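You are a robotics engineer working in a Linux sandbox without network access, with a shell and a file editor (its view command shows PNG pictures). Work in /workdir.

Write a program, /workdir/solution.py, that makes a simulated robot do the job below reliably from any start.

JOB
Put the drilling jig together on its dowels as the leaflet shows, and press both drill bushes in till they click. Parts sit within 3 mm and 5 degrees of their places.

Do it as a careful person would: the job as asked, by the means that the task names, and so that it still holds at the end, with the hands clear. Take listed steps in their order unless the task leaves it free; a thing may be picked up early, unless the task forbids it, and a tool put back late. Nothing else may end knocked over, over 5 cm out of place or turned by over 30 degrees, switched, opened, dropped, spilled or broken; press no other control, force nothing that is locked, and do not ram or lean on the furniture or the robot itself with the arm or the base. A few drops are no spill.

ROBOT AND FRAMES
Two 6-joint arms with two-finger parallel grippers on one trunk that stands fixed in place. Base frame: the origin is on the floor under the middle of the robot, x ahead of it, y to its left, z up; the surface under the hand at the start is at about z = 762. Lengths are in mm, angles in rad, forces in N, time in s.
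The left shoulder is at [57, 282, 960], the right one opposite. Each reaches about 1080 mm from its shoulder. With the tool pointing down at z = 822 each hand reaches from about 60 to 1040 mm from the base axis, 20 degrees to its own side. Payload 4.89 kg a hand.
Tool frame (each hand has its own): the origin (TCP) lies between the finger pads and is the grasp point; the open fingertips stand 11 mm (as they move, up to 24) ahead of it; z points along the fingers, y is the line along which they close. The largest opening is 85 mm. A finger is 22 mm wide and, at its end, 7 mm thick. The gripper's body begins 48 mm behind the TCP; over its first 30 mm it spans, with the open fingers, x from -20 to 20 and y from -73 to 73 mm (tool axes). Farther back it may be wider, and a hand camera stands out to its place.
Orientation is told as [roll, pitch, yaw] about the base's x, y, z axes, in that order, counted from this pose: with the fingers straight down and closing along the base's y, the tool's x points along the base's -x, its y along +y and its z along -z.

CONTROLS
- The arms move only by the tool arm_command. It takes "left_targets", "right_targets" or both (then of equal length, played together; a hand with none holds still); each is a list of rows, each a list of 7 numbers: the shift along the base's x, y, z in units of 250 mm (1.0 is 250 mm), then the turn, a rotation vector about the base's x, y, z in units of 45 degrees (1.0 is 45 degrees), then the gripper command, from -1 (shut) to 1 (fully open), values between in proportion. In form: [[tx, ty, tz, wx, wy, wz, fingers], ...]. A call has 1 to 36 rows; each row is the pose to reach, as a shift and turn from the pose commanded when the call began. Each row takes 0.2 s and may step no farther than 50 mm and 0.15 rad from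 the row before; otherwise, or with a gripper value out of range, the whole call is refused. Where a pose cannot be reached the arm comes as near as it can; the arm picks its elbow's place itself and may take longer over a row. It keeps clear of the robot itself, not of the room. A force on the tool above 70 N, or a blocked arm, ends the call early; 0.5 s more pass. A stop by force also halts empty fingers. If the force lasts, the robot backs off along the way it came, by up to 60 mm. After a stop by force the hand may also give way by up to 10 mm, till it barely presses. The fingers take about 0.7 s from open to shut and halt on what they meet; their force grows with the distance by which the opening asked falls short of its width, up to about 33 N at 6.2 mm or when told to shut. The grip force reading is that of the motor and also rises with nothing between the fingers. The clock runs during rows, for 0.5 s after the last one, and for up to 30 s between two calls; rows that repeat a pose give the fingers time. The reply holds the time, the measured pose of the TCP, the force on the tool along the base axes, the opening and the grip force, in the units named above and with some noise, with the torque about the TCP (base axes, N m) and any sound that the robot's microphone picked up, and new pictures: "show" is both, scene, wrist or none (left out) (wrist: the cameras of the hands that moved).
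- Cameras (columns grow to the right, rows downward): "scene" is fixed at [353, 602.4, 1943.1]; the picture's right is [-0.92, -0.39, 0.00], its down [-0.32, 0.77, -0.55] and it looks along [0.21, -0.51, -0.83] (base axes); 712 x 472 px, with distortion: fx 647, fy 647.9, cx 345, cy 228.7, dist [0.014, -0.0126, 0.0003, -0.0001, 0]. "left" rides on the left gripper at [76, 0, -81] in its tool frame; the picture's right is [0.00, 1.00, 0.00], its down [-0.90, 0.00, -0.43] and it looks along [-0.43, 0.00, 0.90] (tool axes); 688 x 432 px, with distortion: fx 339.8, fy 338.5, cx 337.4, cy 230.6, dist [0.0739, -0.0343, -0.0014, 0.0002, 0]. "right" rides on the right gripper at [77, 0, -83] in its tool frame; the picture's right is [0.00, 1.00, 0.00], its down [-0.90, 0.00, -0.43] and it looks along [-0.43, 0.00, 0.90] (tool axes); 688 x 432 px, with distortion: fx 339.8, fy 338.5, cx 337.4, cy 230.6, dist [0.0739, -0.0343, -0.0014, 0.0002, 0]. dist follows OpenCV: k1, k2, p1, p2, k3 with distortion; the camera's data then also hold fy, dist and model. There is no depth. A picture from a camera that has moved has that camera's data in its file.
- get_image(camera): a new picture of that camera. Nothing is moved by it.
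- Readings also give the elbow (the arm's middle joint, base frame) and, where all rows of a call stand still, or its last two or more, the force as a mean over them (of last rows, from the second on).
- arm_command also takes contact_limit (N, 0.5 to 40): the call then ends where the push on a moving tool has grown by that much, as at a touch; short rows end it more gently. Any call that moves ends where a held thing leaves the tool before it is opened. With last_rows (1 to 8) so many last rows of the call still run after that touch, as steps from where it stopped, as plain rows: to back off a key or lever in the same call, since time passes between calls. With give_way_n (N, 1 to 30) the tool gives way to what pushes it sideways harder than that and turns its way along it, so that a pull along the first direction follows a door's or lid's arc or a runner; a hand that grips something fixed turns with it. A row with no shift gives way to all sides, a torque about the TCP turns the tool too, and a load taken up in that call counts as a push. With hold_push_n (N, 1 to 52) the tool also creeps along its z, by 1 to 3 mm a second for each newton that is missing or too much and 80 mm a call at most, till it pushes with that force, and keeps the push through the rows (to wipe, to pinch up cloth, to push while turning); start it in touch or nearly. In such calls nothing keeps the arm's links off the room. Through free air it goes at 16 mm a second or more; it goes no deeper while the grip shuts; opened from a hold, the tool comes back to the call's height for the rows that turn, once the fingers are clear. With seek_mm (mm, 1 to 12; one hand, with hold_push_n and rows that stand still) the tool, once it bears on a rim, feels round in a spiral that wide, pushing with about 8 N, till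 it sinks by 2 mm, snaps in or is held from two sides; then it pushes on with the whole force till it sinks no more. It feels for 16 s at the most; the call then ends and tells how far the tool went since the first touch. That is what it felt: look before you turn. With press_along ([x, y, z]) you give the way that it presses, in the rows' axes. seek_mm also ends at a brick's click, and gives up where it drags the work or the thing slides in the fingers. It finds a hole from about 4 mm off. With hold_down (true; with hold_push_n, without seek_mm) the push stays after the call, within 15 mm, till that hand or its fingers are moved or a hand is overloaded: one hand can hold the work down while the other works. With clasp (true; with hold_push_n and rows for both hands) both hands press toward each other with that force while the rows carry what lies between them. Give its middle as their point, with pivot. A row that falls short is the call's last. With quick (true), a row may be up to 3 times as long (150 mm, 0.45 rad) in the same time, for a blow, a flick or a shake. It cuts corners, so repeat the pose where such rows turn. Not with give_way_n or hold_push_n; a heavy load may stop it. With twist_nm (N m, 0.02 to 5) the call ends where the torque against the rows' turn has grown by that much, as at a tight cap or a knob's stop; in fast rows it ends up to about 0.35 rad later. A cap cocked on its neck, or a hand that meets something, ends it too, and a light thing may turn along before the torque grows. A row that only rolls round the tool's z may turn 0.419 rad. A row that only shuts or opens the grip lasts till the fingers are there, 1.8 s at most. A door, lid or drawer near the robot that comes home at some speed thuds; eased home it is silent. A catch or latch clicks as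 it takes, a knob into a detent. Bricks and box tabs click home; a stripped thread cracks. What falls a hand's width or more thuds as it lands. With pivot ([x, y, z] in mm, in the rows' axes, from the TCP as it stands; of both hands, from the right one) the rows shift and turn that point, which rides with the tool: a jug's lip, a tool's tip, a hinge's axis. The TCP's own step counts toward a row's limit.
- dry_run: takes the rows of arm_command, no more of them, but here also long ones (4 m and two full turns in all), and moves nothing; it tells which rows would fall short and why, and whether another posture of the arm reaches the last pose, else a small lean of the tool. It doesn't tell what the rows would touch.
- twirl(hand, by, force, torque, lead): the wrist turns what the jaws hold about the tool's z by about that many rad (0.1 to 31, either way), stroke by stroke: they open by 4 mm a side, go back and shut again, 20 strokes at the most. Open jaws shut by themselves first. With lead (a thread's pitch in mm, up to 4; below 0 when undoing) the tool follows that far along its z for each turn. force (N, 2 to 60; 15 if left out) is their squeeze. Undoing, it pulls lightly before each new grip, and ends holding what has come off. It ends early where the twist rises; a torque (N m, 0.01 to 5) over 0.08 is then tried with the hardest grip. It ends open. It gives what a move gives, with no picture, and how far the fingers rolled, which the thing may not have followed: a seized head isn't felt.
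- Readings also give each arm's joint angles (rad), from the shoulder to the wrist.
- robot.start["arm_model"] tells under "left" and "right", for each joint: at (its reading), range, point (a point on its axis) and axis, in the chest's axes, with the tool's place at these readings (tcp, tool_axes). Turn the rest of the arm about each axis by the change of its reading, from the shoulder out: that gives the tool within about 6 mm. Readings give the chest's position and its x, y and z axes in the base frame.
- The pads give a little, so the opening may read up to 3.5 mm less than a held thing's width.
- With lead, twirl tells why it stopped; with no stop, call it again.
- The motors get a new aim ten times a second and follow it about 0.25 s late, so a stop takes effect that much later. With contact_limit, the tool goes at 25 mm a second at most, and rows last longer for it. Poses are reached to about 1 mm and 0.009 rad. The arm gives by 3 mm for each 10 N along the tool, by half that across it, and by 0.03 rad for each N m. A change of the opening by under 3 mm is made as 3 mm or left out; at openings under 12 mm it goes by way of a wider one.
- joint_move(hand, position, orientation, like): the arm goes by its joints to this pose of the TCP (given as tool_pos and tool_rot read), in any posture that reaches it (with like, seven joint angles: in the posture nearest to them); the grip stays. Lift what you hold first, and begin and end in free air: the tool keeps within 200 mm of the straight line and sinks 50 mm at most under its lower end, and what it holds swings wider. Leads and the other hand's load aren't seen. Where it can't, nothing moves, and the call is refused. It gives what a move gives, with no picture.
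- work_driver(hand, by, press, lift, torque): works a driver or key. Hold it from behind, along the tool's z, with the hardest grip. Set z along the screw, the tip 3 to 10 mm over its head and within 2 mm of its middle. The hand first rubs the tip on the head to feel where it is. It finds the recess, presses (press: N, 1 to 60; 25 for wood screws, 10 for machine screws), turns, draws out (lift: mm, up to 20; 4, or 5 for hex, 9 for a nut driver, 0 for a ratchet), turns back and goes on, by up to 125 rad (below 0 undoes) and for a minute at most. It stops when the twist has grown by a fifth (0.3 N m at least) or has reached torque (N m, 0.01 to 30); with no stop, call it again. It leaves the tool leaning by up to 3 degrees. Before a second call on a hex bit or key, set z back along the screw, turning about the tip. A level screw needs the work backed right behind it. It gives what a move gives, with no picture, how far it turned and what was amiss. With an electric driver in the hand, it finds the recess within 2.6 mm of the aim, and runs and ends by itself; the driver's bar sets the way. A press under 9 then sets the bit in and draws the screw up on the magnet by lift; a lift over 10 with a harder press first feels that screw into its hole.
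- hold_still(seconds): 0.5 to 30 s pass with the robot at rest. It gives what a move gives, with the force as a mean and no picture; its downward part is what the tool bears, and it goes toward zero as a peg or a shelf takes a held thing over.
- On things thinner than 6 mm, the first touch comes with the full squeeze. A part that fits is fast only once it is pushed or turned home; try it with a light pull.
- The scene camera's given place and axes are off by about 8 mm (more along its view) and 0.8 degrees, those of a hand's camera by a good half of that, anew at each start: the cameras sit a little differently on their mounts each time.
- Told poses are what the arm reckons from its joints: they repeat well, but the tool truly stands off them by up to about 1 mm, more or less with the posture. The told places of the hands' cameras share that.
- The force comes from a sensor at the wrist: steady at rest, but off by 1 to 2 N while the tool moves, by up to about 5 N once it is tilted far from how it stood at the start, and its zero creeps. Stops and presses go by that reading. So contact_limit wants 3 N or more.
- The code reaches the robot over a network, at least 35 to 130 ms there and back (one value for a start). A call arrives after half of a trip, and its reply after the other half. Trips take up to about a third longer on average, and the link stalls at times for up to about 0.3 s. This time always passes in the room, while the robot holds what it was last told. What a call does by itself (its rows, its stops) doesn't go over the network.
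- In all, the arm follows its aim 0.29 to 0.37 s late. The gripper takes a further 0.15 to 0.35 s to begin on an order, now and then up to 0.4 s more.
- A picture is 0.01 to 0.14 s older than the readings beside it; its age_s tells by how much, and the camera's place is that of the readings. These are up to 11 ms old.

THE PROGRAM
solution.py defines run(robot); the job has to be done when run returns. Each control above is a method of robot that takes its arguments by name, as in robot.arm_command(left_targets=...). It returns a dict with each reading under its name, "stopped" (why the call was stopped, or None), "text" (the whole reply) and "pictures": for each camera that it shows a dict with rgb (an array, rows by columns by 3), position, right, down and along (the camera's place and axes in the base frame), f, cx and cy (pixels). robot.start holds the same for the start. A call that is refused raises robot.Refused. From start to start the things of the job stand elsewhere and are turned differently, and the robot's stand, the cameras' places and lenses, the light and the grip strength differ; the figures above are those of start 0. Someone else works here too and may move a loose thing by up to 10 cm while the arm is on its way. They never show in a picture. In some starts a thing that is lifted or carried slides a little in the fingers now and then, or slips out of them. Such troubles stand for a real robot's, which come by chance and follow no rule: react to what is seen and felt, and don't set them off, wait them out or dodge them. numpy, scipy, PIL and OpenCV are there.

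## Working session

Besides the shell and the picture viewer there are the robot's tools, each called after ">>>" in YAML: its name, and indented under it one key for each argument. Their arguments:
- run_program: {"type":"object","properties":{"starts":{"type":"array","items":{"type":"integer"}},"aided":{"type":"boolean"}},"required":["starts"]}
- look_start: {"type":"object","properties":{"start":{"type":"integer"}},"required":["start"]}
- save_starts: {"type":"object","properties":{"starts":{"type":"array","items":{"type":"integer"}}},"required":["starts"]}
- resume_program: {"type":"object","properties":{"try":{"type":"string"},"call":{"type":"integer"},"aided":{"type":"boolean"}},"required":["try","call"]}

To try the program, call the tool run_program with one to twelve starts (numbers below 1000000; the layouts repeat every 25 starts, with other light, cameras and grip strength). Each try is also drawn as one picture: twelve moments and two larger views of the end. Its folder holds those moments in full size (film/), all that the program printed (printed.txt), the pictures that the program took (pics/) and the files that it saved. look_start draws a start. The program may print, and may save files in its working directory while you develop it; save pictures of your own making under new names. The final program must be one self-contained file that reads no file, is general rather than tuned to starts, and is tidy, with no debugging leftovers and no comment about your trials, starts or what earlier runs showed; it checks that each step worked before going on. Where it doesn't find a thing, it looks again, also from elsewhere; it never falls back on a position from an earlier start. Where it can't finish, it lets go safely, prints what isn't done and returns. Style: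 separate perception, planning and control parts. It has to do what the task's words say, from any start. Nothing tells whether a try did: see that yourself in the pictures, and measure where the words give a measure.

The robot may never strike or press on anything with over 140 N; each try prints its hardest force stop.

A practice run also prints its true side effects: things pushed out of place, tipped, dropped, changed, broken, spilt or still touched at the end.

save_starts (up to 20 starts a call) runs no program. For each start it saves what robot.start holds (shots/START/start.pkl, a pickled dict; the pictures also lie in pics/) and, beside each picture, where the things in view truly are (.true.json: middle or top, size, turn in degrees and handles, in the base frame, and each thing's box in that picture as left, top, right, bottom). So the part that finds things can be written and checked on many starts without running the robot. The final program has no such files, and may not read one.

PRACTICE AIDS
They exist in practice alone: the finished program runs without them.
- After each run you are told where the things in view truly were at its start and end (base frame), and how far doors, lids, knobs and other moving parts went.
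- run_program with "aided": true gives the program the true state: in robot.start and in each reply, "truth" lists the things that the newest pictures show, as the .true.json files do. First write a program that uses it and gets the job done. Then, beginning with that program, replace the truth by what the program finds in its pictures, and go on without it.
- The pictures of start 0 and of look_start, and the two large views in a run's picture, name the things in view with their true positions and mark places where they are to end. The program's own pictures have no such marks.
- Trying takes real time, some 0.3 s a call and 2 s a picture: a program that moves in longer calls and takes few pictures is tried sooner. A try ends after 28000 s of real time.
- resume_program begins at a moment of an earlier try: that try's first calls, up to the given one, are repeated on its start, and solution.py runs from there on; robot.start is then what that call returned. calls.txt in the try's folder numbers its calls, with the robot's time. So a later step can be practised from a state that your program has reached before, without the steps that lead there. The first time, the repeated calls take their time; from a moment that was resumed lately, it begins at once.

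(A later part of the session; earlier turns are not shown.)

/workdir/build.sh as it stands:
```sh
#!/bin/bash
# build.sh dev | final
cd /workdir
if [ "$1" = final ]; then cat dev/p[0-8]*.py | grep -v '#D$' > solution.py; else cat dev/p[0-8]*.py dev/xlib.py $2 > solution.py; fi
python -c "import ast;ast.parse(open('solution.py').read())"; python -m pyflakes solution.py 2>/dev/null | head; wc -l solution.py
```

>>> run_program:
  starts: [167,168,171,172,153,162,154,163]

```text
start 167: the program ran to its end; ended at 727 s after 383 calls; force stops 0; side effects: none; picture: runs/029_start167/film.png
truly, at the start (base frame, mm): backing pad middle [590.0, -106.0, 781.0], turned -115.0 degrees; backing pad middle [781.0, -217.0, 784.0], turned -111.0 degrees; long dowel middle [660.0, 260.0, 804.0], turned -90.0 degrees; long dowel middle [660.0, 218.0, 804.0], turned -90.0 degrees; long dowel middle [660.0, 176.0, 804.0], turned -90.0 degrees; long dowel middle [715.0, 260.0, 804.0], turned -90.0 degrees; long dowel middle [715.0, 218.0, 804.0], turned -90.0 degrees; long dowel middle [715.0, 176.0, 804.0], turned -90.0 degrees; long fence middle [865.0, 0.0, 789.0], turned -90.0 degrees; short guide middle [811.0, 272.0, 789.0], turned -177.0 degrees; end stop middle [844.0, 192.0, 789.0], turned 84.0 degrees; bush bridge middle [898.0, -310.0, 780.0], turned -105.0 degrees; drill bush middle [591.0, -255.0, 773.0], turned -27.0 degrees; drill bush middle [883.0, -214.0, 784.0], turned 87.0 degrees; drill bit middle [850.0, 431.0, 826.0], turned -90.0 degrees; drill bit middle [850.0, 483.0, 826.0], turned -90.0 degrees
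truly, at the end (base frame, mm): backing pad middle [715.0, 50.0, 800.0], turned -90.0 degrees; backing pad middle [715.0, -105.0, 800.0], turned -90.0 degrees; long dowel middle [683.0, 104.0, 812.0], turned -105.0 degrees; long dowel middle [682.0, 50.0, 812.0], turned -30.0 degrees; long dowel middle [747.0, -110.0, 812.0], turned -150.0 degrees; long dowel middle [682.0, -10.0, 812.0], turned -120.0 degrees; long dowel middle [748.0, 104.0, 812.0], turned -45.0 degrees; long dowel middle [748.0, 50.0, 812.0], turned -31.0 degrees; long fence middle [748.0, -30.0, 813.0], turned -90.0 degrees; short guide middle [683.0, 20.0, 813.0], turned 90.0 degrees; end stop middle [715.0, 104.0, 813.0], turned 180.0 degrees; bush bridge middle [715.0, 50.0, 834.0], turned -90.0 degrees; drill bush middle [715.0, 66.0, 840.0], turned 21.0 degrees; drill bush middle [715.0, 34.0, 840.0], turned 147.0 degrees
truly, parts that move: extraction switch turns from 0 (shut) to 90 (open) degrees: 0 at the start, 0 to 0 on the way, 0 at the end; drill power switch turns from 0 (shut) to 90 (open) degrees: 0 at the start, 0 to 0 on the way, 0 at the end
The jig is put together.

start 168: the program ran to its end; ended at 767 s after 419 calls; force stops 0; side effects: none; picture: runs/029_start168/film.png
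truly, at the start (base frame, mm): backing pad middle [788.0, -223.0, 784.0], turned -95.0 degrees; backing pad middle [723.0, -4.0, 784.0], turned 82.0 degrees; long dowel middle [760.0, 260.0, 804.0], turned -90.0 degrees; long dowel middle [760.0, 218.0, 804.0], turned -90.0 degrees; long dowel middle [760.0, 176.0, 804.0], turned -90.0 degrees; long dowel middle [815.0, 260.0, 804.0], turned -90.0 degrees; long dowel middle [815.0, 218.0, 804.0], turned -90.0 degrees; long dowel middle [815.0, 176.0, 804.0], turned -90.0 degrees; long fence middle [965.0, 0.0, 789.0], turned -90.0 degrees; short guide middle [965.0, 285.0, 789.0], turned 163.0 degrees; end stop middle [979.0, 192.0, 789.0], turned -102.0 degrees; bush bridge middle [958.0, -245.0, 780.0], turned 0.0 degrees; drill bush middle [934.0, -322.0, 784.0], turned -64.0 degrees; drill bush middle [688.0, -158.0, 772.0], turned 99.0 degrees; jig base middle [815.0, -20.0, 786.0], turned -90.0 degrees
truly, at the end (base frame, mm): backing pad middle [815.0, 50.0, 800.0], turned -90.0 degrees; backing pad middle [815.0, -105.0, 800.0], turned 90.0 degrees; long dowel middle [848.0, 103.0, 812.0], turned -105.0 degrees; long dowel middle [848.0, 50.0, 812.0], turned -34.0 degrees; long dowel middle [847.0, -110.0, 812.0], turned -123.0 degrees; long dowel middle [783.0, 50.0, 812.0], turned -90.0 degrees; long dowel middle [783.0, -10.0, 812.0], turned -45.0 degrees; long dowel middle [783.0, 104.0, 812.0], turned -90.0 degrees; long fence middle [847.0, -31.0, 813.0], turned -90.0 degrees; short guide middle [783.0, 20.0, 813.0], turned 90.0 degrees; end stop middle [816.0, 104.0, 813.0], turned 179.0 degrees; bush bridge middle [815.0, 50.0, 834.0], turned -90.0 degrees; drill bush middle [815.0, 66.0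, 840.0], turned -35.0 degrees; drill bush middle [815.0, 34.0, 840.0], turned -159.0 degrees
truly, parts that move: extraction switch turns from 0 (shut) to 90 (open) degrees: 0 at the start, 0 to 0 on the way, 0 at the end; drill power switch turns from 0 (shut) to 90 (open) degrees: 0 at the start, 0 to 0 on the way, 0 at the end
Step 1: the backing pad isn't where it was.
The jig is put together.

start 171: the program ran to its end; ended at 693 s after 388 calls; force stops 0; side effects: none; picture: runs/029_start171/film.png
truly, at the start (base frame, mm): backing pad middle [843.0, -212.0, 784.0], turned -111.0 degrees; backing pad middle [587.0, -264.0, 781.0], turned 156.0 degrees; long dowel middle [660.0, 310.0, 804.0], turned -90.0 degrees; long dowel middle [660.0, 268.0, 804.0], turned -90.0 degrees; long dowel middle [660.0, 226.0, 804.0], turned -90.0 degrees; long dowel middle [715.0, 310.0, 804.0], turned -90.0 degrees; long dowel middle [715.0, 268.0, 804.0], turned -90.0 degrees; long dowel middle [715.0, 226.0, 804.0], turned -90.0 degrees; long fence middle [865.0, 50.0, 789.0], turned -90.0 degrees; short guide middle [826.0, 271.0, 789.0], turned -68.0 degrees; end stop middle [813.0, 30.0, 789.0], turned -90.0 degrees; bush bridge middle [842.0, -119.0, 780.0], turned 86.0 degrees; drill bush middle [612.0, 22.0, 784.0], turned 172.0 degrees; drill bush middle [869.0, -278.0, 784.0], turned -20.0 degrees; drill bit middle [850.0, 481.0, 826.0], turned -90.0 degrees; drill bit middle [850.0, 559.0, 826.0], turned -90.0 degrees
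truly, at the end (base frame, mm): backing pad middle [715.0, -55.0, 800.0], turned -90.0 degrees; backing pad middle [716.0, 100.0, 800.0], turned -90.0 degrees; long dowel middle [683.0, 154.0, 812.0], turned -105.0 degrees; long dowel middle [683.0, 100.0, 812.0], turned -30.0 degrees; long dowel middle [683.0, 40.0, 812.0], turned -46.0 degrees; long dowel middle [748.0, 154.0, 812.0], turned -105.0 degrees; long dowel middle [748.0, 100.0, 812.0], turned -30.0 degrees; long dowel middle [748.0, -60.0, 812.0], turned -31.0 degrees; long fence middle [748.0, 19.0, 813.0], turned -90.0 degrees; short guide middle [683.0, 69.0, 813.0], turned -90.0 degrees; end stop middle [716.0, 154.0, 813.0], turned 0.0 degrees; bush bridge middle [716.0, 100.0, 834.0], turned 90.0 degrees; drill bush middle [716.0, 116.0, 840.0], turned -171.0 degrees; drill bush middle [716.0, 84.0, 840.0], turned 39.0 degrees
truly, parts that move: extraction switch turns from 0 (shut) to 90 (open) degrees: 0 at the start, 0 to 0 on the way, 0 at the end; drill power switch turns from 0 (shut) to 90 (open) degrees: 0 at the start, 0 to 0 on the way, 0 at the end
The jig is put together.

start 172: the program ran to its end; ended at 801 s after 414 calls; force stops 0; side effects: none; picture: runs/029_start172/film.png
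truly, at the start (base frame, mm): backing pad middle [816.0, -291.0, 779.0], turned -1.0 degrees; backing pad middle [947.0, -141.0, 784.0], turned 71.0 degrees; long dowel middle [760.0, 310.0, 804.0], turned -90.0 degrees; long dowel middle [760.0, 268.0, 804.0], turned -90.0 degrees; long dowel middle [760.0, 226.0, 804.0], turned -90.0 degrees; long dowel middle [815.0, 310.0, 804.0], turned -90.0 degrees; long dowel middle [815.0, 268.0, 804.0], turned -90.0 degrees; long dowel middle [815.0, 226.0, 804.0], turned -90.0 degrees; long fence middle [965.0, 50.0, 789.0], turned -90.0 degrees; short guide middle [955.0, 311.0, 789.0], turned 24.0 degrees; end stop middle [913.0, -17.0, 789.0], turned -76.0 degrees; bush bridge middle [972.0, -255.0, 780.0], turned 38.0 degrees; drill bush middle [855.0, -142.0, 784.0], turned -27.0 degrees; drill bush middle [715.0, 5.0, 784.0], turned 167.0 degrees; jig base middle [815.0, 30.0, 786.0], turned -90.0 degrees; drilling jig board middle [850.0, 30.0, 778.0], turned -90.0 degrees
truly, at the end (base frame, mm): backing pad middle [815.0, -55.0, 800.0], turned 90.0 degrees; backing pad middle [815.0, 100.0, 800.0], turned 90.0 degrees; long dowel middle [848.0, 154.0, 812.0], turned -150.0 degrees; long dowel middle [783.0, 40.0, 812.0], turned -105.0 degrees; long dowel middle [848.0, 100.0, 812.0], turned -30.0 degrees; long dowel middle [848.0, -60.0, 812.0], turned -60.0 degrees; long dowel middle [783.0, 154.0, 812.0], turned -105.0 degrees; long dowel middle [783.0, 100.0, 812.0], turned -30.0 degrees; long fence middle [848.0, 20.0, 813.0], turned -90.0 degrees; short guide middle [783.0, 70.0, 813.0], turned -89.0 degrees; end stop middle [816.0, 154.0, 813.0], turned 0.0 degrees; bush bridge middle [815.0,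 100.0, 834.0], turned 90.0 degrees; drill bush middle [815.0, 84.0, 840.0], turned -26.0 degrees; drill bush middle [815.0, 116.0, 840.0], turned 166.0 degrees
truly, parts that move: extraction switch turns from 0 (shut) to 90 (open) degrees: 0 at the start, 0 to 0 on the way, 0 at the end
Step 10: the short guide isn't where it was.
The jig is put together.

start 153: the program ran to its end; ended at 1004 s after 496 calls; force stops 0; side effects: none; picture: runs/029_start153/film.png
truly, at the start (base frame, mm): backing pad middle [1012.0, -411.0, 780.0], turned -118.0 degrees; backing pad middle [819.0, -314.0, 784.0], turned 95.0 degrees; long dowel middle [760.0, 160.0, 804.0], turned -90.0 degrees; long dowel middle [760.0, 118.0, 804.0], turned -90.0 degrees; long dowel middle [760.0, 76.0, 804.0], turned -90.0 degrees; long dowel middle [815.0, 160.0, 804.0], turned -90.0 degrees; long dowel middle [815.0, 118.0, 804.0], turned -90.0 degrees; long dowel middle [815.0, 76.0, 804.0], turned -90.0 degrees; long fence middle [940.0, -306.0, 789.0], turned 96.0 degrees; short guide middle [957.0, 55.0, 789.0], turned -107.0 degrees; end stop middle [687.0, -35.0, 786.0], turned 131.0 degrees; bush bridge middle [713.0, -249.0, 780.0], turned 5.0 degrees; drill bush middle [653.0, -327.0, 772.0], turned -51.0 degrees; drill bush middle [774.0, -341.0, 784.0], turned 95.0 degrees; jig base middle [815.0, -120.0, 786.0], turned -90.0 degrees
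truly, at the end (base frame, mm): backing pad middle [816.0, -50.0, 800.0], turned -90.0 degrees; backing pad middle [815.0, -205.0, 800.0], turned -90.0 degrees; long dowel middle [849.0, 4.0, 812.0], turned -91.0 degrees; long dowel middle [848.0, -50.0, 812.0], turned -147.0 degrees; long dowel middle [848.0, -210.0, 812.0], turned -147.0 degrees; long dowel middle [783.0, -110.0, 812.0], turned -59.0 degrees; long dowel middle [783.0, -50.0, 812.0], turned -33.0 degrees; long dowel middle [783.0, 4.0, 812.0], turned -90.0 degrees; long fence middle [849.0, -129.0, 813.0], turned -90.0 degrees; short guide middle [783.0, -80.0, 813.0], turned -89.0 degrees; end stop middle [816.0, 4.0, 813.0], turned -180.0 degrees; bush bridge middle [816.0, -50.0, 834.0], turned -90.0 degrees; drill bush middle [815.0, -66.0, 840.0], turned -163.0 degrees; drill bush middle [816.0, -34.0, 840.0], turned 123.0 degrees
truly, parts that move: extraction switch turns from 0 (shut) to 90 (open) degrees: 0 at the start, 0 to 0 on the way, 0 at the end
Step 1: the backing pad slipped out of the fingers.
Step 2: the backing pad doesn't sit in the fingers as it should.
Step 14: the drill bush isn't where it was.
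The jig is put together.

start 162: the program ran to its end; ended at 775 s after 408 calls; force stops 0; side effects: none; picture: runs/029_start162/film.png
truly, at the start (base frame, mm): backing pad middle [759.0, -273.0, 784.0], turned -178.0 degrees; backing pad middle [639.0, -121.0, 779.0], turned 88.0 degrees; long dowel middle [710.0, 210.0, 804.0], turned -90.0 degrees; long dowel middle [710.0, 168.0, 804.0], turned -90.0 degrees; long dowel middle [710.0, 126.0, 804.0], turned -90.0 degrees; long dowel middle [765.0, 210.0, 804.0], turned -90.0 degrees; long dowel middle [765.0, 168.0, 804.0], turned -90.0 degrees; long dowel middle [765.0, 126.0, 804.0], turned -90.0 degrees; long fence middle [915.0, -50.0, 789.0], turned -90.0 degrees; short guide middle [931.0, 202.0, 789.0], turned 15.0 degrees; end stop middle [848.0, -68.0, 789.0], turned -90.0 degrees; bush bridge middle [946.0, -357.0, 780.0], turned 83.0 degrees; drill bush middle [681.0, -37.0, 784.0], turned -155.0 degrees; drill bush middle [729.0, -331.0, 784.0], turned -135.0 degrees; jig base middle [765.0, -70.0, 786.0], turned -90.0 degrees; drilling jig board middle [800.0, -70.0, 778.0], turned -90.0 degrees
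truly, at the end (base frame, mm): backing pad middle [765.0, -155.0, 800.0], turned -90.0 degrees; backing pad middle [765.0, 0.0, 800.0], turned 90.0 degrees; long dowel middle [733.0, 53.0, 812.0], turned -105.0 degrees; long dowel middle [732.0, -1.0, 812.0], turned -32.0 degrees; long dowel middle [797.0, -160.0, 812.0], turned -149.0 degrees; long dowel middle [797.0, 54.0, 812.0], turned -123.0 degrees; long dowel middle [797.0, 0.0, 812.0], turned -30.0 degrees; long dowel middle [733.0, -60.0, 812.0], turned -105.0 degrees; long fence middle [798.0, -81.0, 813.0], turned -90.0 degrees; short guide middle [733.0, -30.0, 813.0], turned -90.0 degrees; end stop middle [765.0, 54.0, 813.0], turned -179.0 degrees; bush bridge middle [765.0, 0.0, 834.0], turned 91.0 degrees; drill bush middle [765.0, 16.0, 840.0], turned -156.0 degrees; drill bush middle [765.0, -16.0, 840.0], turned -74.0 degrees
truly, parts that move: extraction switch turns from 0 (shut) to 90 (open) degrees: 0 at the start, 0 to 0 on the way, 0 at the end; drill power switch turns from 0 (shut) to 90 (open) degrees: 0 at the start, 0 to 0 on the way, 0 at the end
The jig is put together.

start 154: the program ran to its end; ended at 835 s after 426 calls; force stops 0; side effects: none; picture: runs/029_start154/film.png
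truly, at the start (base frame, mm): backing pad middle [722.0, -173.0, 784.0], turned 103.0 degrees; backing pad middle [778.0, -215.0, 784.0], turned -90.0 degrees; long dowel middle [660.0, 310.0, 804.0], turned -90.0 degrees; long dowel middle [660.0, 268.0, 804.0], turned -90.0 degrees; long dowel middle [660.0, 226.0, 804.0], turned -90.0 degrees; long dowel middle [715.0, 310.0, 804.0], turned -90.0 degrees; long dowel middle [715.0, 268.0, 804.0], turned -90.0 degrees; long dowel middle [715.0, 226.0, 804.0], turned -90.0 degrees; long fence middle [865.0, 50.0, 789.0], turned -90.0 degrees; short guide middle [878.0, 279.0, 789.0], turned -169.0 degrees; end stop middle [776.0, -316.0, 775.0], turned 176.0 degrees; bush bridge middle [846.0, -131.0, 780.0], turned 92.0 degrees; drill bush middle [858.0, -277.0, 784.0], turned 118.0 degrees; drill bush middle [801.0, -58.0, 784.0], turned 64.0 degrees; jig base middle [715.0, 30.0, 786.0], turned -90.0 degrees; drilling jig board middle [750.0, 30.0, 778.0], turned -90.0 degrees
truly, at the end (base frame, mm): backing pad middle [715.0, 100.0, 800.0], turned 90.0 degrees; backing pad middle [715.0, -55.0, 800.0], turned -90.0 degrees; long dowel middle [683.0, 154.0, 812.0], turned -105.0 degrees; long dowel middle [683.0, 100.0, 812.0], turned -30.0 degrees; long dowel middle [683.0, 40.0, 812.0], turned -52.0 degrees; long dowel middle [748.0, 154.0, 812.0], turned -90.0 degrees; long dowel middle [748.0, 100.0, 812.0], turned -30.0 degrees; long dowel middle [747.0, -60.0, 812.0], turned -30.0 degrees; long fence middle [747.0, 20.0, 813.0], turned -90.0 degrees; short guide middle [683.0, 70.0, 813.0], turned 90.0 degrees; end stop middle [716.0, 154.0, 813.0], turned 0.0 degrees; bush bridge middle [716.0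, 101.0, 834.0], turned 90.0 degrees; drill bush middle [716.0, 117.0, 840.0], turned 146.0 degrees; drill bush middle [716.0, 85.0, 840.0], turned 103.0 degrees
truly, parts that move: extraction switch turns from 0 (shut) to 90 (open) degrees: 0 at the start, 0 to 0 on the way, 0 at the end; drill power switch turns from 0 (shut) to 90 (open) degrees: 0 at the start, 0 to 0 on the way, 0 at the end
The jig is put together.

start 163: the program ran to its end; ended at 769 s after 422 calls; force stops 0; side effects: none; picture: runs/029_start163/film.png
truly, at the start (base frame, mm): backing pad middle [737.0, -257.0, 781.0], turned -166.0 degrees; backing pad middle [949.0, -392.0, 781.0], turned 145.0 degrees; long dowel middle [810.0, 210.0, 804.0], turned -90.0 degrees; long dowel middle [810.0, 168.0, 804.0], turned -90.0 degrees; long dowel middle [810.0, 126.0, 804.0], turned -90.0 degrees; long dowel middle [865.0, 210.0, 804.0], turned -90.0 degrees; long dowel middle [865.0, 168.0, 804.0], turned -90.0 degrees; long dowel middle [865.0, 126.0, 804.0], turned -90.0 degrees; long fence middle [1015.0, -50.0, 789.0], turned -90.0 degrees; short guide middle [986.0, 197.0, 789.0], turned 17.0 degrees; end stop middle [736.0, -105.0, 786.0], turned 47.0 degrees; bush bridge middle [1060.0, -351.0, 778.0], turned 111.0 degrees; drill bush middle [848.0, -253.0, 784.0], turned -88.0 degrees; drill bush middle [940.0, -296.0, 784.0], turned 166.0 degrees; jig base middle [865.0, -70.0, 786.0], turned -90.0 degrees
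truly, at the end (base frame, mm): backing pad middle [866.0, -155.0, 800.0], turned -90.0 degrees; backing pad middle [865.0, 0.0, 800.0], turned 90.0 degrees; long dowel middle [833.0, 0.0, 812.0], turned -31.0 degrees; long dowel middle [833.0, 54.0, 812.0], turned -90.0 degrees; long dowel middle [898.0, -160.0, 812.0], turned -120.0 degrees; long dowel middle [898.0, 54.0, 812.0], turned -121.0 degrees; long dowel middle [898.0, 0.0, 812.0], turned -90.0 degrees; long dowel middle [833.0, -60.0, 812.0], turned -105.0 degrees; long fence middle [898.0, -80.0, 813.0], turned -90.0 degrees; short guide middle [833.0, -30.0, 813.0], turned -89.0 degrees; end stop middle [866.0, 54.0, 813.0], turned 0.0 degrees; bush bridge middle [865.0, 0.0, 834.0], turned 89.0 degrees; drill bush middle [865.0, 16.0, 840.0], turned -60.0 degrees; drill bush middle [864.0, -16.0, 840.0], turned -133.0 degrees
truly, parts that move: extraction switch turns from 0 (shut) to 90 (open) degrees: 0 at the start, 0 to 0 on the way, 0 at the end
The jig is put together.
```

```bash
cd /workdir; python tmp/brief.py 029; grep -H "ARMHIT\|THUD\|HEMMED\|GAVE" runs/029*/log.txt | cut -c1-200; for s in 168 172 153; do echo == $s; grep -B2 -A7 "TROUBLE" runs/029_start$s/log.txt | grep "take\|TROUBLE\|spot\|stock\|held" | cut -c1-170; done; python tmp/margins.py 029 | cut -c1-130
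```

```text
153 (L3) |0 <the backing pad slipped out of the fingers> + |1 <the backing pad doesn't sit in the fingers as it should> + stop |3 S1 |4 S11 m9 p55:1 |7 m8 p55:0 |11 drag + |12 m-2 p55:-0 |13 stop + <the drill bush isn't where it was> + p55:0 END 1004. MEM 429
154 (L4) |4 m10 p55:0 |7 m-0 |10 stop + stop + |12 p55:1 |13 m-1 p55:0 END 835.2 MEM 389
162 (L12) |5 m0 |7 m9 p55:-0 |8 slid[0.3,0.1,3.3,-0.0] |10 + |12 m0 |13 p55:-0 END 774.9 MEM 375
163 (L13) |3 m10 p55:1 |5 m10 p55:1 |7 m9 p55:0 |8 slid[-0.9,0.1,-3.4,0.8] |12 p55:0 |13 p55:0 END 768.8 MEM 360
167 (L17) |7 m0 |12 p55:-0 |13 m0 p55:0 END 727.2 MEM 388
168 (L18) |0 <the backing pad isn't where it was> + |4 m7 p55:0 |6 m9 p55:-0 |7 m0 |10 slid[-0.1,0.1,-2.6,-0.2] |12 p55:1 |13 m1 END 767.3 MEM 365
171 (L21) |4 m0 |7 m-0 |12 m-0 p55:0 |13 p55:0 END 692.6 MEM 386
172 (L22) |5 m8 p55:-0 |7 m-0 |9 <the short guide isn't where it was> + |10 stop + |12 m0 |13 p55:0 END 800.6 MEM 366
== 168
  take backing pad right lean 0 skew 0 w 60 cost 0.5 sup 0.01 merit 0.00 [-0.1 -0.0 -0.0  0.0 -0.0 -0.0] at [ -27.0 -203.0  -14.0] 
TROUBLE the backing pad isn't where it was
  stock bush bridge 0.93 0.93 [ 143.0 -225.0  -18.0]
  stock drill bush 0.63 0.69 [-127.0 -138.0  -26.0]
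  stock drill bush 0.69 0.69 [ 119.0 -302.0  -14.0]
  spot backing pad 0.88 [  33.0 -217.0  -14.0] [0.0 0.0 1.0]
  take backing pad right lean 0 skew 0 w 60 cost 0.5 sup 0.82 merit 0.84 [ 0.2  0.4  0.5  0.2 -0.0  0.3] at [-92.0  16.0 -14.0] 
== 172
  take short guide left lean 0 skew 0 w 26 cost 0.6 sup 0.02 merit 0.04 [ 0.0  0.8 -0.0  0.0 -0.0 -0.1] at [140.0 281.0  -9.0] 
TROUBLE the short guide isn't where it was
  spot short guide 0.86 [114.0 265.0  -9.0] [-0.0  0.0  1.0]
  take short guide left lean 0 skew 0 w 26 cost 0.4 sup 0.85 merit 0.84 [-0.6  0.1  0.3 -0.0 -0.1 -0.1] at [114.0 265.0  -9.0] 
   held sup 0.87 n 200 [ 0.5 -0.1 -0.1 -0.2]   home True lean 0
== 153
  take backing pad right lean 0 skew 0 w 34 cost 0.6 sup 0.83 merit 0.85 [-0.6  0.2  0.3  0.0  0.0  0.1] at [   4.0 -194.0  -14.0] 
TROUBLE the backing pad slipped out of the fingers
  stock long fence 0.92 0.9 [ 125.0 -186.0   -9.0]
  stock backing pad 0.46 0.48 [ 196.0 -290.0  -17.0]
  stock drill bush 0.77 0.79 [ -41.0 -221.0  -13.0]
  stock drill bush 0.58 0.48 [-162.0 -207.0  -26.0]
  spot backing pad 0.84 [   4.0 -194.0  -14.0] [0.0 0.0 1.0]
   held sup 0.29 n 188 [-0.3  0.0 -0.1 -0.1]   home True lean 30
TROUBLE the backing pad doesn't sit in the fingers as it should
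   held sup 0.23 n 148 [0.6 0.0 1.3 0.2]   home False lean 30
  stock drill bush 0.64 0.57 [ -41.0 -221.0  -13.0]
  stock drill bush 0.52 0.48 [-162.0 -207.0  -26.0]
  spot backing pad 0.61 [-241.0 -281.0  -26.0] [-0.0  0.0  1.0]
  take drill bush right lean 60 skew 0 w 22 cost 4.1 sup 0.21 merit 0.14 [ 0.0 -0.2 -0.3  2.1  0.0  0.0] at [-240.0 -280.0  -25.0] 
TROUBLE the drill bush isn't where it was
  spot drill bush 0.59 [-237.0 -275.0  -26.0] [ 0.1 -1.0  0.3]
  take drill bush right lean 60 skew 0 w 22 cost 2.3 sup 0.58 merit 0.33 [ 0.1 -0.3  0.0 -0.2 -0.0  0.1] at [-237.0 -275.0  -26.0] 
   held sup 0.79 n 134 [-0.4 -0.1  0.3  0.1]   home True lean 15
checkn   bridge  n   8 med 133.00 low 112.00 116.00 119.00 127.00 start168 high 135.00 137.00 137.00 start167
checkn   bush    n  16 med 56.00 low 56.00 56.00 56.00 56.00 start153 high 57.00 58.00 58.00 start172
checkn   dowel   n  48 med 53.00 low 53.00 53.00 53.00 53.00 start153 high 54.00 54.00 54.00 start172
checkn   fence   n   8 med 86.00 low 76.00 78.00 78.00 85.00 start163 high 86.00 87.00 89.00 start167
checkn   guide   n   8 med 86.00 low 82.00 82.00 84.00 85.00 start171 high 87.00 95.00 97.00 start162
checkn   pad     n  16 med 70.00 low 69.00 69.00 69.00 70.00 start167 high 70.00 70.00 70.00 start171
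checkn   stop    n   8 med 71.00 low 65.00 66.00 68.00 69.00 start168 high 72.00 73.00 74.00 start167
checkoff bridge  n   8 med 0.51 low 0.20 0.22 0.22 0.36 start167 high 0.51 0.61 0.71 start163
checkoff bush    n  16 med 0.42 low 0.10 0.22 0.28 0.30 start168 high 0.57 0.61 0.71 start154
checkoff dowel   n  48 med 0.20 low 0.00 0.00 0.00 0.00 start153 high 0.50 0.57 0.60 start153
checkoff fence   n   8 med 0.37 low 0.14 0.30 0.32 0.32 start163 high 0.65 0.68 0.89 start168
checkoff guide   n   8 med 0.62 low 0.46 0.51 0.52 0.59 start153 high 0.68 0.85 0.90 start171
checkoff pad     n  16 med 0.51 low 0.17 0.24 0.33 0.33 start171 high 0.55 0.65 0.70 start172
checkoff stop    n   8 med 0.52 low 0.22 0.30 0.42 0.51 start162 high 0.62 0.68 0.81 start153
checksup bridge  n   8 med 0.95 low 0.91 0.91 0.91 0.92 start154 high 0.95 0.97 0.98 start171
checksup bush    n  16 med 0.86 low 0.80 0.81 0.83 0.84 start172 high 0.89 0.89 0.90 start154
checksup dowel   n  48 med 0.93 low 0.85 0.85 0.86 0.87 start153 high 0.98 0.98 0.99 start162
checksup fence   n   8 med 0.95 low 0.92 0.93 0.93 0.95 start162 high 0.95 0.95 0.98 start171
checksup guide   n   8 med 0.96 low 0.91 0.92 0.93 0.95 start162 high 0.97 0.97 0.97 start172
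checksup pad     n  16 med 0.97 low 0.95 0.95 0.95 0.96 start162 high 0.97 0.98 0.98 start162
checksup stop    n   8 med 0.95 low 0.92 0.93 0.93 0.94 start153 high 0.95 0.97 0.98 start168
final    bridge  n   8 med 0.91 low 0.86 0.87 0.89 0.89 start168 high 0.91 0.94 0.95 start171
final    bush    n  16 med 0.79 low 0.77 0.77 0.78 0.78 start154 high 0.81 0.81 0.82 start163
final    dowel   n  32 med 0.86 low 0.76 0.77 0.77 0.77 start171 high 0.98 0.98 0.99 start154
final    fence   n   8 med 0.90 low 0.87 0.87 0.87 0.89 start153 high 0.93 0.93 0.96 start172
final    guide   n   8 med 0.93 low 0.86 0.87 0.91 0.92 start171 high 0.94 0.95 0.96 start168
final    pad     n  11 med 0.87 low 0.46 0.59 0.70 0.85 start171 high 0.89 0.89 0.90 start172
final    stop    n   8 med 0.90 low 0.85 0.85 0.89 0.89 start162 high 0.92 0.92 0.93 start168
held     bridge  n   8 med 0.74 low 0.69 0.71 0.72 0.73 start162 high 0.79 0.81 0.95 start163
held     bush    n  16 med 0.79 low 0.70 0.71 0.72 0.75 start167 high 0.82 0.84 0.84 start167
held     dowel   n  48 med 0.95 low 0.82 0.83 0.83 0.84 start171 high 0.98 0.99 0.99 start168
held     fence   n  12 med 0.70 low 0.64 0.65 0.67 0.68 start162 high 0.79 0.79 0.82 start168
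held     guide   n   8 med 0.91 low 0.87 0.89 0.90 0.91 start172 high 0.92 0.94 0.97 start153
held     pad     n  17 med 0.89 low 0.29 0.79 0.83 0.84 start153 high 0.94 0.96 0.97 start163
held     stop    n   9 med 0.91 low 0.87 0.87 0.88 0.91 start154 high 0.91 0.91 0.92 start171
jig      -       n 239 med 0.87 low 0.00 0.70 0.73 0.73 start153 high 0.98 0.99 0.99 start153
left     bridge  n   8 med 0.30 low -0.30 -0.30 -0.10 0.20 start153 high 0.30 0.30 0.60 start168
left     bush    n  16 med 0.20 low -0.20 -0.10 -0.10 -0.00 start162 high 0.50 0.70 0.80 start168
left     dowel   n  48 med 0.00 low -0.40 -0.30 -0.30 -0.30 start172 high 0.60 0.60 0.70 start153
left     fence   n   8 med 0.20 low -0.50 0.00 -0.00 0.10 start162 high 0.40 0.40 0.60 start168
left     guide   n   8 med 0.10 low -0.30 -0.10 -0.00 -0.00 start153 high 0.40 0.40 0.50 start168
left     pad     n  16 med 0.00 low -0.30 -0.20 -0.20 -0.10 start162 high 0.30 0.30 0.50 start163
left     stop    n   8 med 0.10 low -0.20 0.00 0.10 0.10 start167 high 0.10 0.40 0.50 start154
spot     bridge  n   9 med 0.91 low 0.78 0.89 0.89 0.90 start153 high 0.92 0.93 0.93 start172
spot     bush    n  17 med 0.76 low 0.59 0.61 0.66 0.67 start153 high 0.79 0.81 0.83 start167
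spot     dowel   n  48 med 0.61 low 0.47 0.50 0.50 0.51 start153 high 0.67 0.68 0.68 start163
spot     fence   n   8 med 0.93 low 0.90 0.90 0.92 0.92 start153 high 0.93 0.93 0.95 start171
spot     guide   n   9 med 0.92 low 0.86 0.89 0.90 0.91 start172 high 0.93 0.95 0.95 start172
spot     pad     n  19 med 0.84 low 0.50 0.61 0.65 0.69 start153 high 0.89 0.90 0.90 start172
spot     stop    n   9 med 0.92 low 0.74 0.81 0.82 0.91 start153 high 0.93 0.93 0.95 start172
take     bridge  n   8 med 0.90 low 0.88 0.88 0.89 0.89 start162 high 0.91 0.91 0.92 start171
take     bush    n  18 med 0.70 low 0.21 0.58 0.59 0.65 start153 high 0.73 0.74 0.76 start172
take     dowel   n  48 med 0.61 low 0.46 0.48 0.49 0.49 start162 high 0.72 0.74 0.75 start163
take     fence   n   8 med 0.87 low 0.83 0.84 0.85 0.86 start172 high 0.87 0.87 0.90 start171
take     guide   n   9 med 0.89 low 0.02 0.85 0.88 0.88 start172 high 0.90 0.90 0.91 start153
take     pad     n  19 med 0.82 low 0.01 0.50 0.64 0.68 start168 high 0.84 0.85 0.85 start167
take     stop    n  11 med 0.88 low 0.81 0.83 0.86 0.87 start154 high 0.89 0.89 0.89 start171
```

```bash
cd /workdir; cp -r dev dev_bak6; ./build.sh final; cp solution.py tmp/final_v1.py; md5sum solution.py; grep -n "#D\|log(\|keep(\|truth\|snapshot\|open(\|pickle\|DEG\|said(" solution.py; grep -n "#" solution.py | grep -v "^[0-9]*:# ====" | cut -c1-150; sed -n '/^def run/,$p' solution.py
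```

```text
2311 solution.py
e375a91e43c5972c7d165ed32a531ef2  solution.py
378:    colour: tuple = ()    # log(red / green) and log(blue / green), less those of the board
643:        levels = np.log(cv2.blur(self.rgb, (3, 3)) + 4)
16:# Geometry
20:DOWN = np.diag([-1.0, 1.0, -1.0])  # the tool's axes at roll = pitch = yaw = 0
106:# Shapes
172:# An edge is sampled in rows of: point, tangent, the normals of the two faces that meet there, kind.
262:# The kit and the gripper
264:# The jig's frame lies in the middle of the base's top face, y along it toward the end stop.
268:BENCH_HEIGHT = 762.0  # above the floor
277:DOWEL_SLOTS = np.array([[x, y, 6.0] for y in (196, 238, 280) for x in (-55, 0)])  # the middles of parts in the racks
280:# What the board carries: itself, the base, the dowel rack, the bush rack and the corner brackets.
286:# What stands round it: the leaflet, the switch box, the stand of drill bits and the wall.
291:SEARCHED = np.array([[-380.0, -520.0], [300.0, 520.0]])  # the corners of the area in which parts are looked for
295:# The palm, the gripper's body with the wrist, the box on its back and the camera, in the tool's frame.
361:        rim[:, normal] = unit(rim[:, 6:9] + rim[:, 9:12])  # both rims border on the chamfer
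378:    colour: tuple = ()    # log(red / green) and log(blue / green), less those of the board
379:    variance: tuple = ()  # how far that colour may be off, in the same terms
380:    rests: tuple = ()     # the turns that bring it into each way that it can lie on a flat top
381:    depth: float = 0.0    # how far it sinks from its first touch with the jig till it is home
421:DRILLED = [FENCE, GUIDE, STOP, BRIDGE]  # the kinds that go onto dowels
424:# The leaflet's steps, in its order: the kind of part and its place in the jig's frame.
442:    place: np.ndarray = None  # None while it isn't known, or a hand holds it
443:    step: int = None          # the step of the leaflet in which it was put into the jig
452:        self.failed = []  # for each failed grasp: the part's middle, the tool's pose, and whether nothing was there
539:            if kind is DOWEL:  # it may lean in its hole
555:# Perception: pictures and the fitting of shapes to them
558:FINE = 16  # levels and heights that are kept as whole numbers are counted in parts of this size
673:    points: np.ndarray    # in the shape's frame
675:    slopes: np.ndarray    # pixels across the edge per mm, in the camera's frame
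676:    shifts: np.ndarray    # pixels
677:    strength: np.ndarray  # 0 to 1
730:    support: float  # the share of the edges in view that the pictures bear out
731:    whole: float    # the same, but low unless the sides and each of the two ends are borne out
732:    count: int      # edge points in view
770:# Perception: the base, and how the cameras sit on the hands
873:# Perception: finding the parts
880:    support: float  # 0 to 1: how well the edges in view bear it out; enough for a part that is known to be there
881:    merit: float    # 0 to 1: how well its whole outline and its colour do
1015:    if kind.radius > 25 and abs(along[2]) < 0.7 and fit.support > 0.25:  # its sides don't tell where its ends are
1129:# Planning: the arms' reach, the room to move in, and ways through it
1150:        self.origin = np.eye(4)  # the work frame's pose, as this arm reckons it
1273:    caps = links[:, 1:] - 25 * unit(ahead - links[:, 1:])  # the wrist's housings stand out behind their joints
1281:FLOOR_OF_WAYS = 14.0  # above a part that lies on the board, wherever it may have been moved
1282:# How far back and up a hand may go before it swings over.
1350:# Planning: how to hold a part, and where to set it down if one grasp won't do
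1353:LEEWAY = 9.0      # how much wider than a part the fingers open
1354:STAND_OFF = 50.0  # how far back from a grasp the hand takes its last look
1355:STOP_COST = 2.0   # of setting a part down and taking it up anew, in the terms of all costs below
1427:    costs: np.ndarray   # arms x grasps
1428:    tools: np.ndarray   # the tool's poses
1429:    places: np.ndarray  # the part's poses, turned by the symmetry that goes with the grasp
1495:    home: bool = False  # whether the place is the part's place in the jig
1611:# Control: one arm
1644:        self.zero = np.zeros(3)  # what the force reads with nothing touched
1764:# Control: looking, taking, inserting and pressing
1767:GRIP_PUSH, TIP_PUSH = 20.0, 55.0  # the hardest push on a part that is held, and with the shut fingertips
1768:# Where a part is tried on its dowels, one after the other: off the aim along it, across it, and by a twist.
1771:PECK_RISES = (4.5, 4.5, 2, -0.5, -2.5, -4.5, -4.5, -4.5)  # its heights over their tips, row by row
1780:    held: np.ndarray     # its pose in the tool's frame
1782:    sinking: np.ndarray  # the way down in the tool's frame, as it was taken up
1783:    support: float = 0   # how well the last pictures bear out its pose
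1801:        self.unseen = [box_between((-250, -420, BENCH_LEVEL), (200, 400, 40))]  # where anything may lie
1802:        self.busy = []  # the arms that aren't parked
1804:        self.focus = np.zeros(3)  # where the work is going on
1813:    # ---- moving about
1874:    # ---- taking a part
1927:    # ---- putting it down
2001:            if kind is STOP and entered() and height() > 20:  # it has caught on the end of the fence or of the guide
2062:# The job
2065:SURE, LIKELY = 0.56, 0.34  # the merits from which on a sighting is believed: at once, and when nothing better shows
2066:STILL_THERE = 0.33  # the support from which on a known part is believed to lie where it was
2068:# How the left hand's camera looks; the right one mirrors it. At the base: y, distance, yaw, lean and opening.
2070:# Over its half of the bench: x, y and yaw.
2081:        self.first_views, self.first_bench = [], Bench()  # the bench as it was before the work began
2084:    # ---- getting ready
2129:    # ---- finding the parts
2197:    # ---- the steps
2214:        awkward = level and move.skew and move.width > 40 and tries < 4  # tipped fingers don't square up so wide a part
2307:    except Exception as error:  # whatever the cause, the hands still have to let go and get clear
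def run(robot):
    """Does the job, takes the hands away, and prints how the job stands."""
    job = Job(robot)
    try:
        job.begin()
        job.work()
    except Exception as error:  # whatever the cause, the hands still have to let go and get clear
        print(f"Giving up: {error}.")
    job.leave()
    undone = [f"step {step + 1} ({STEPS[step][0].name})" for step in job.bench.open_steps()]
    print("Not done: " + ", ".join(undone) + "." if undone else "The jig is put together.")
```

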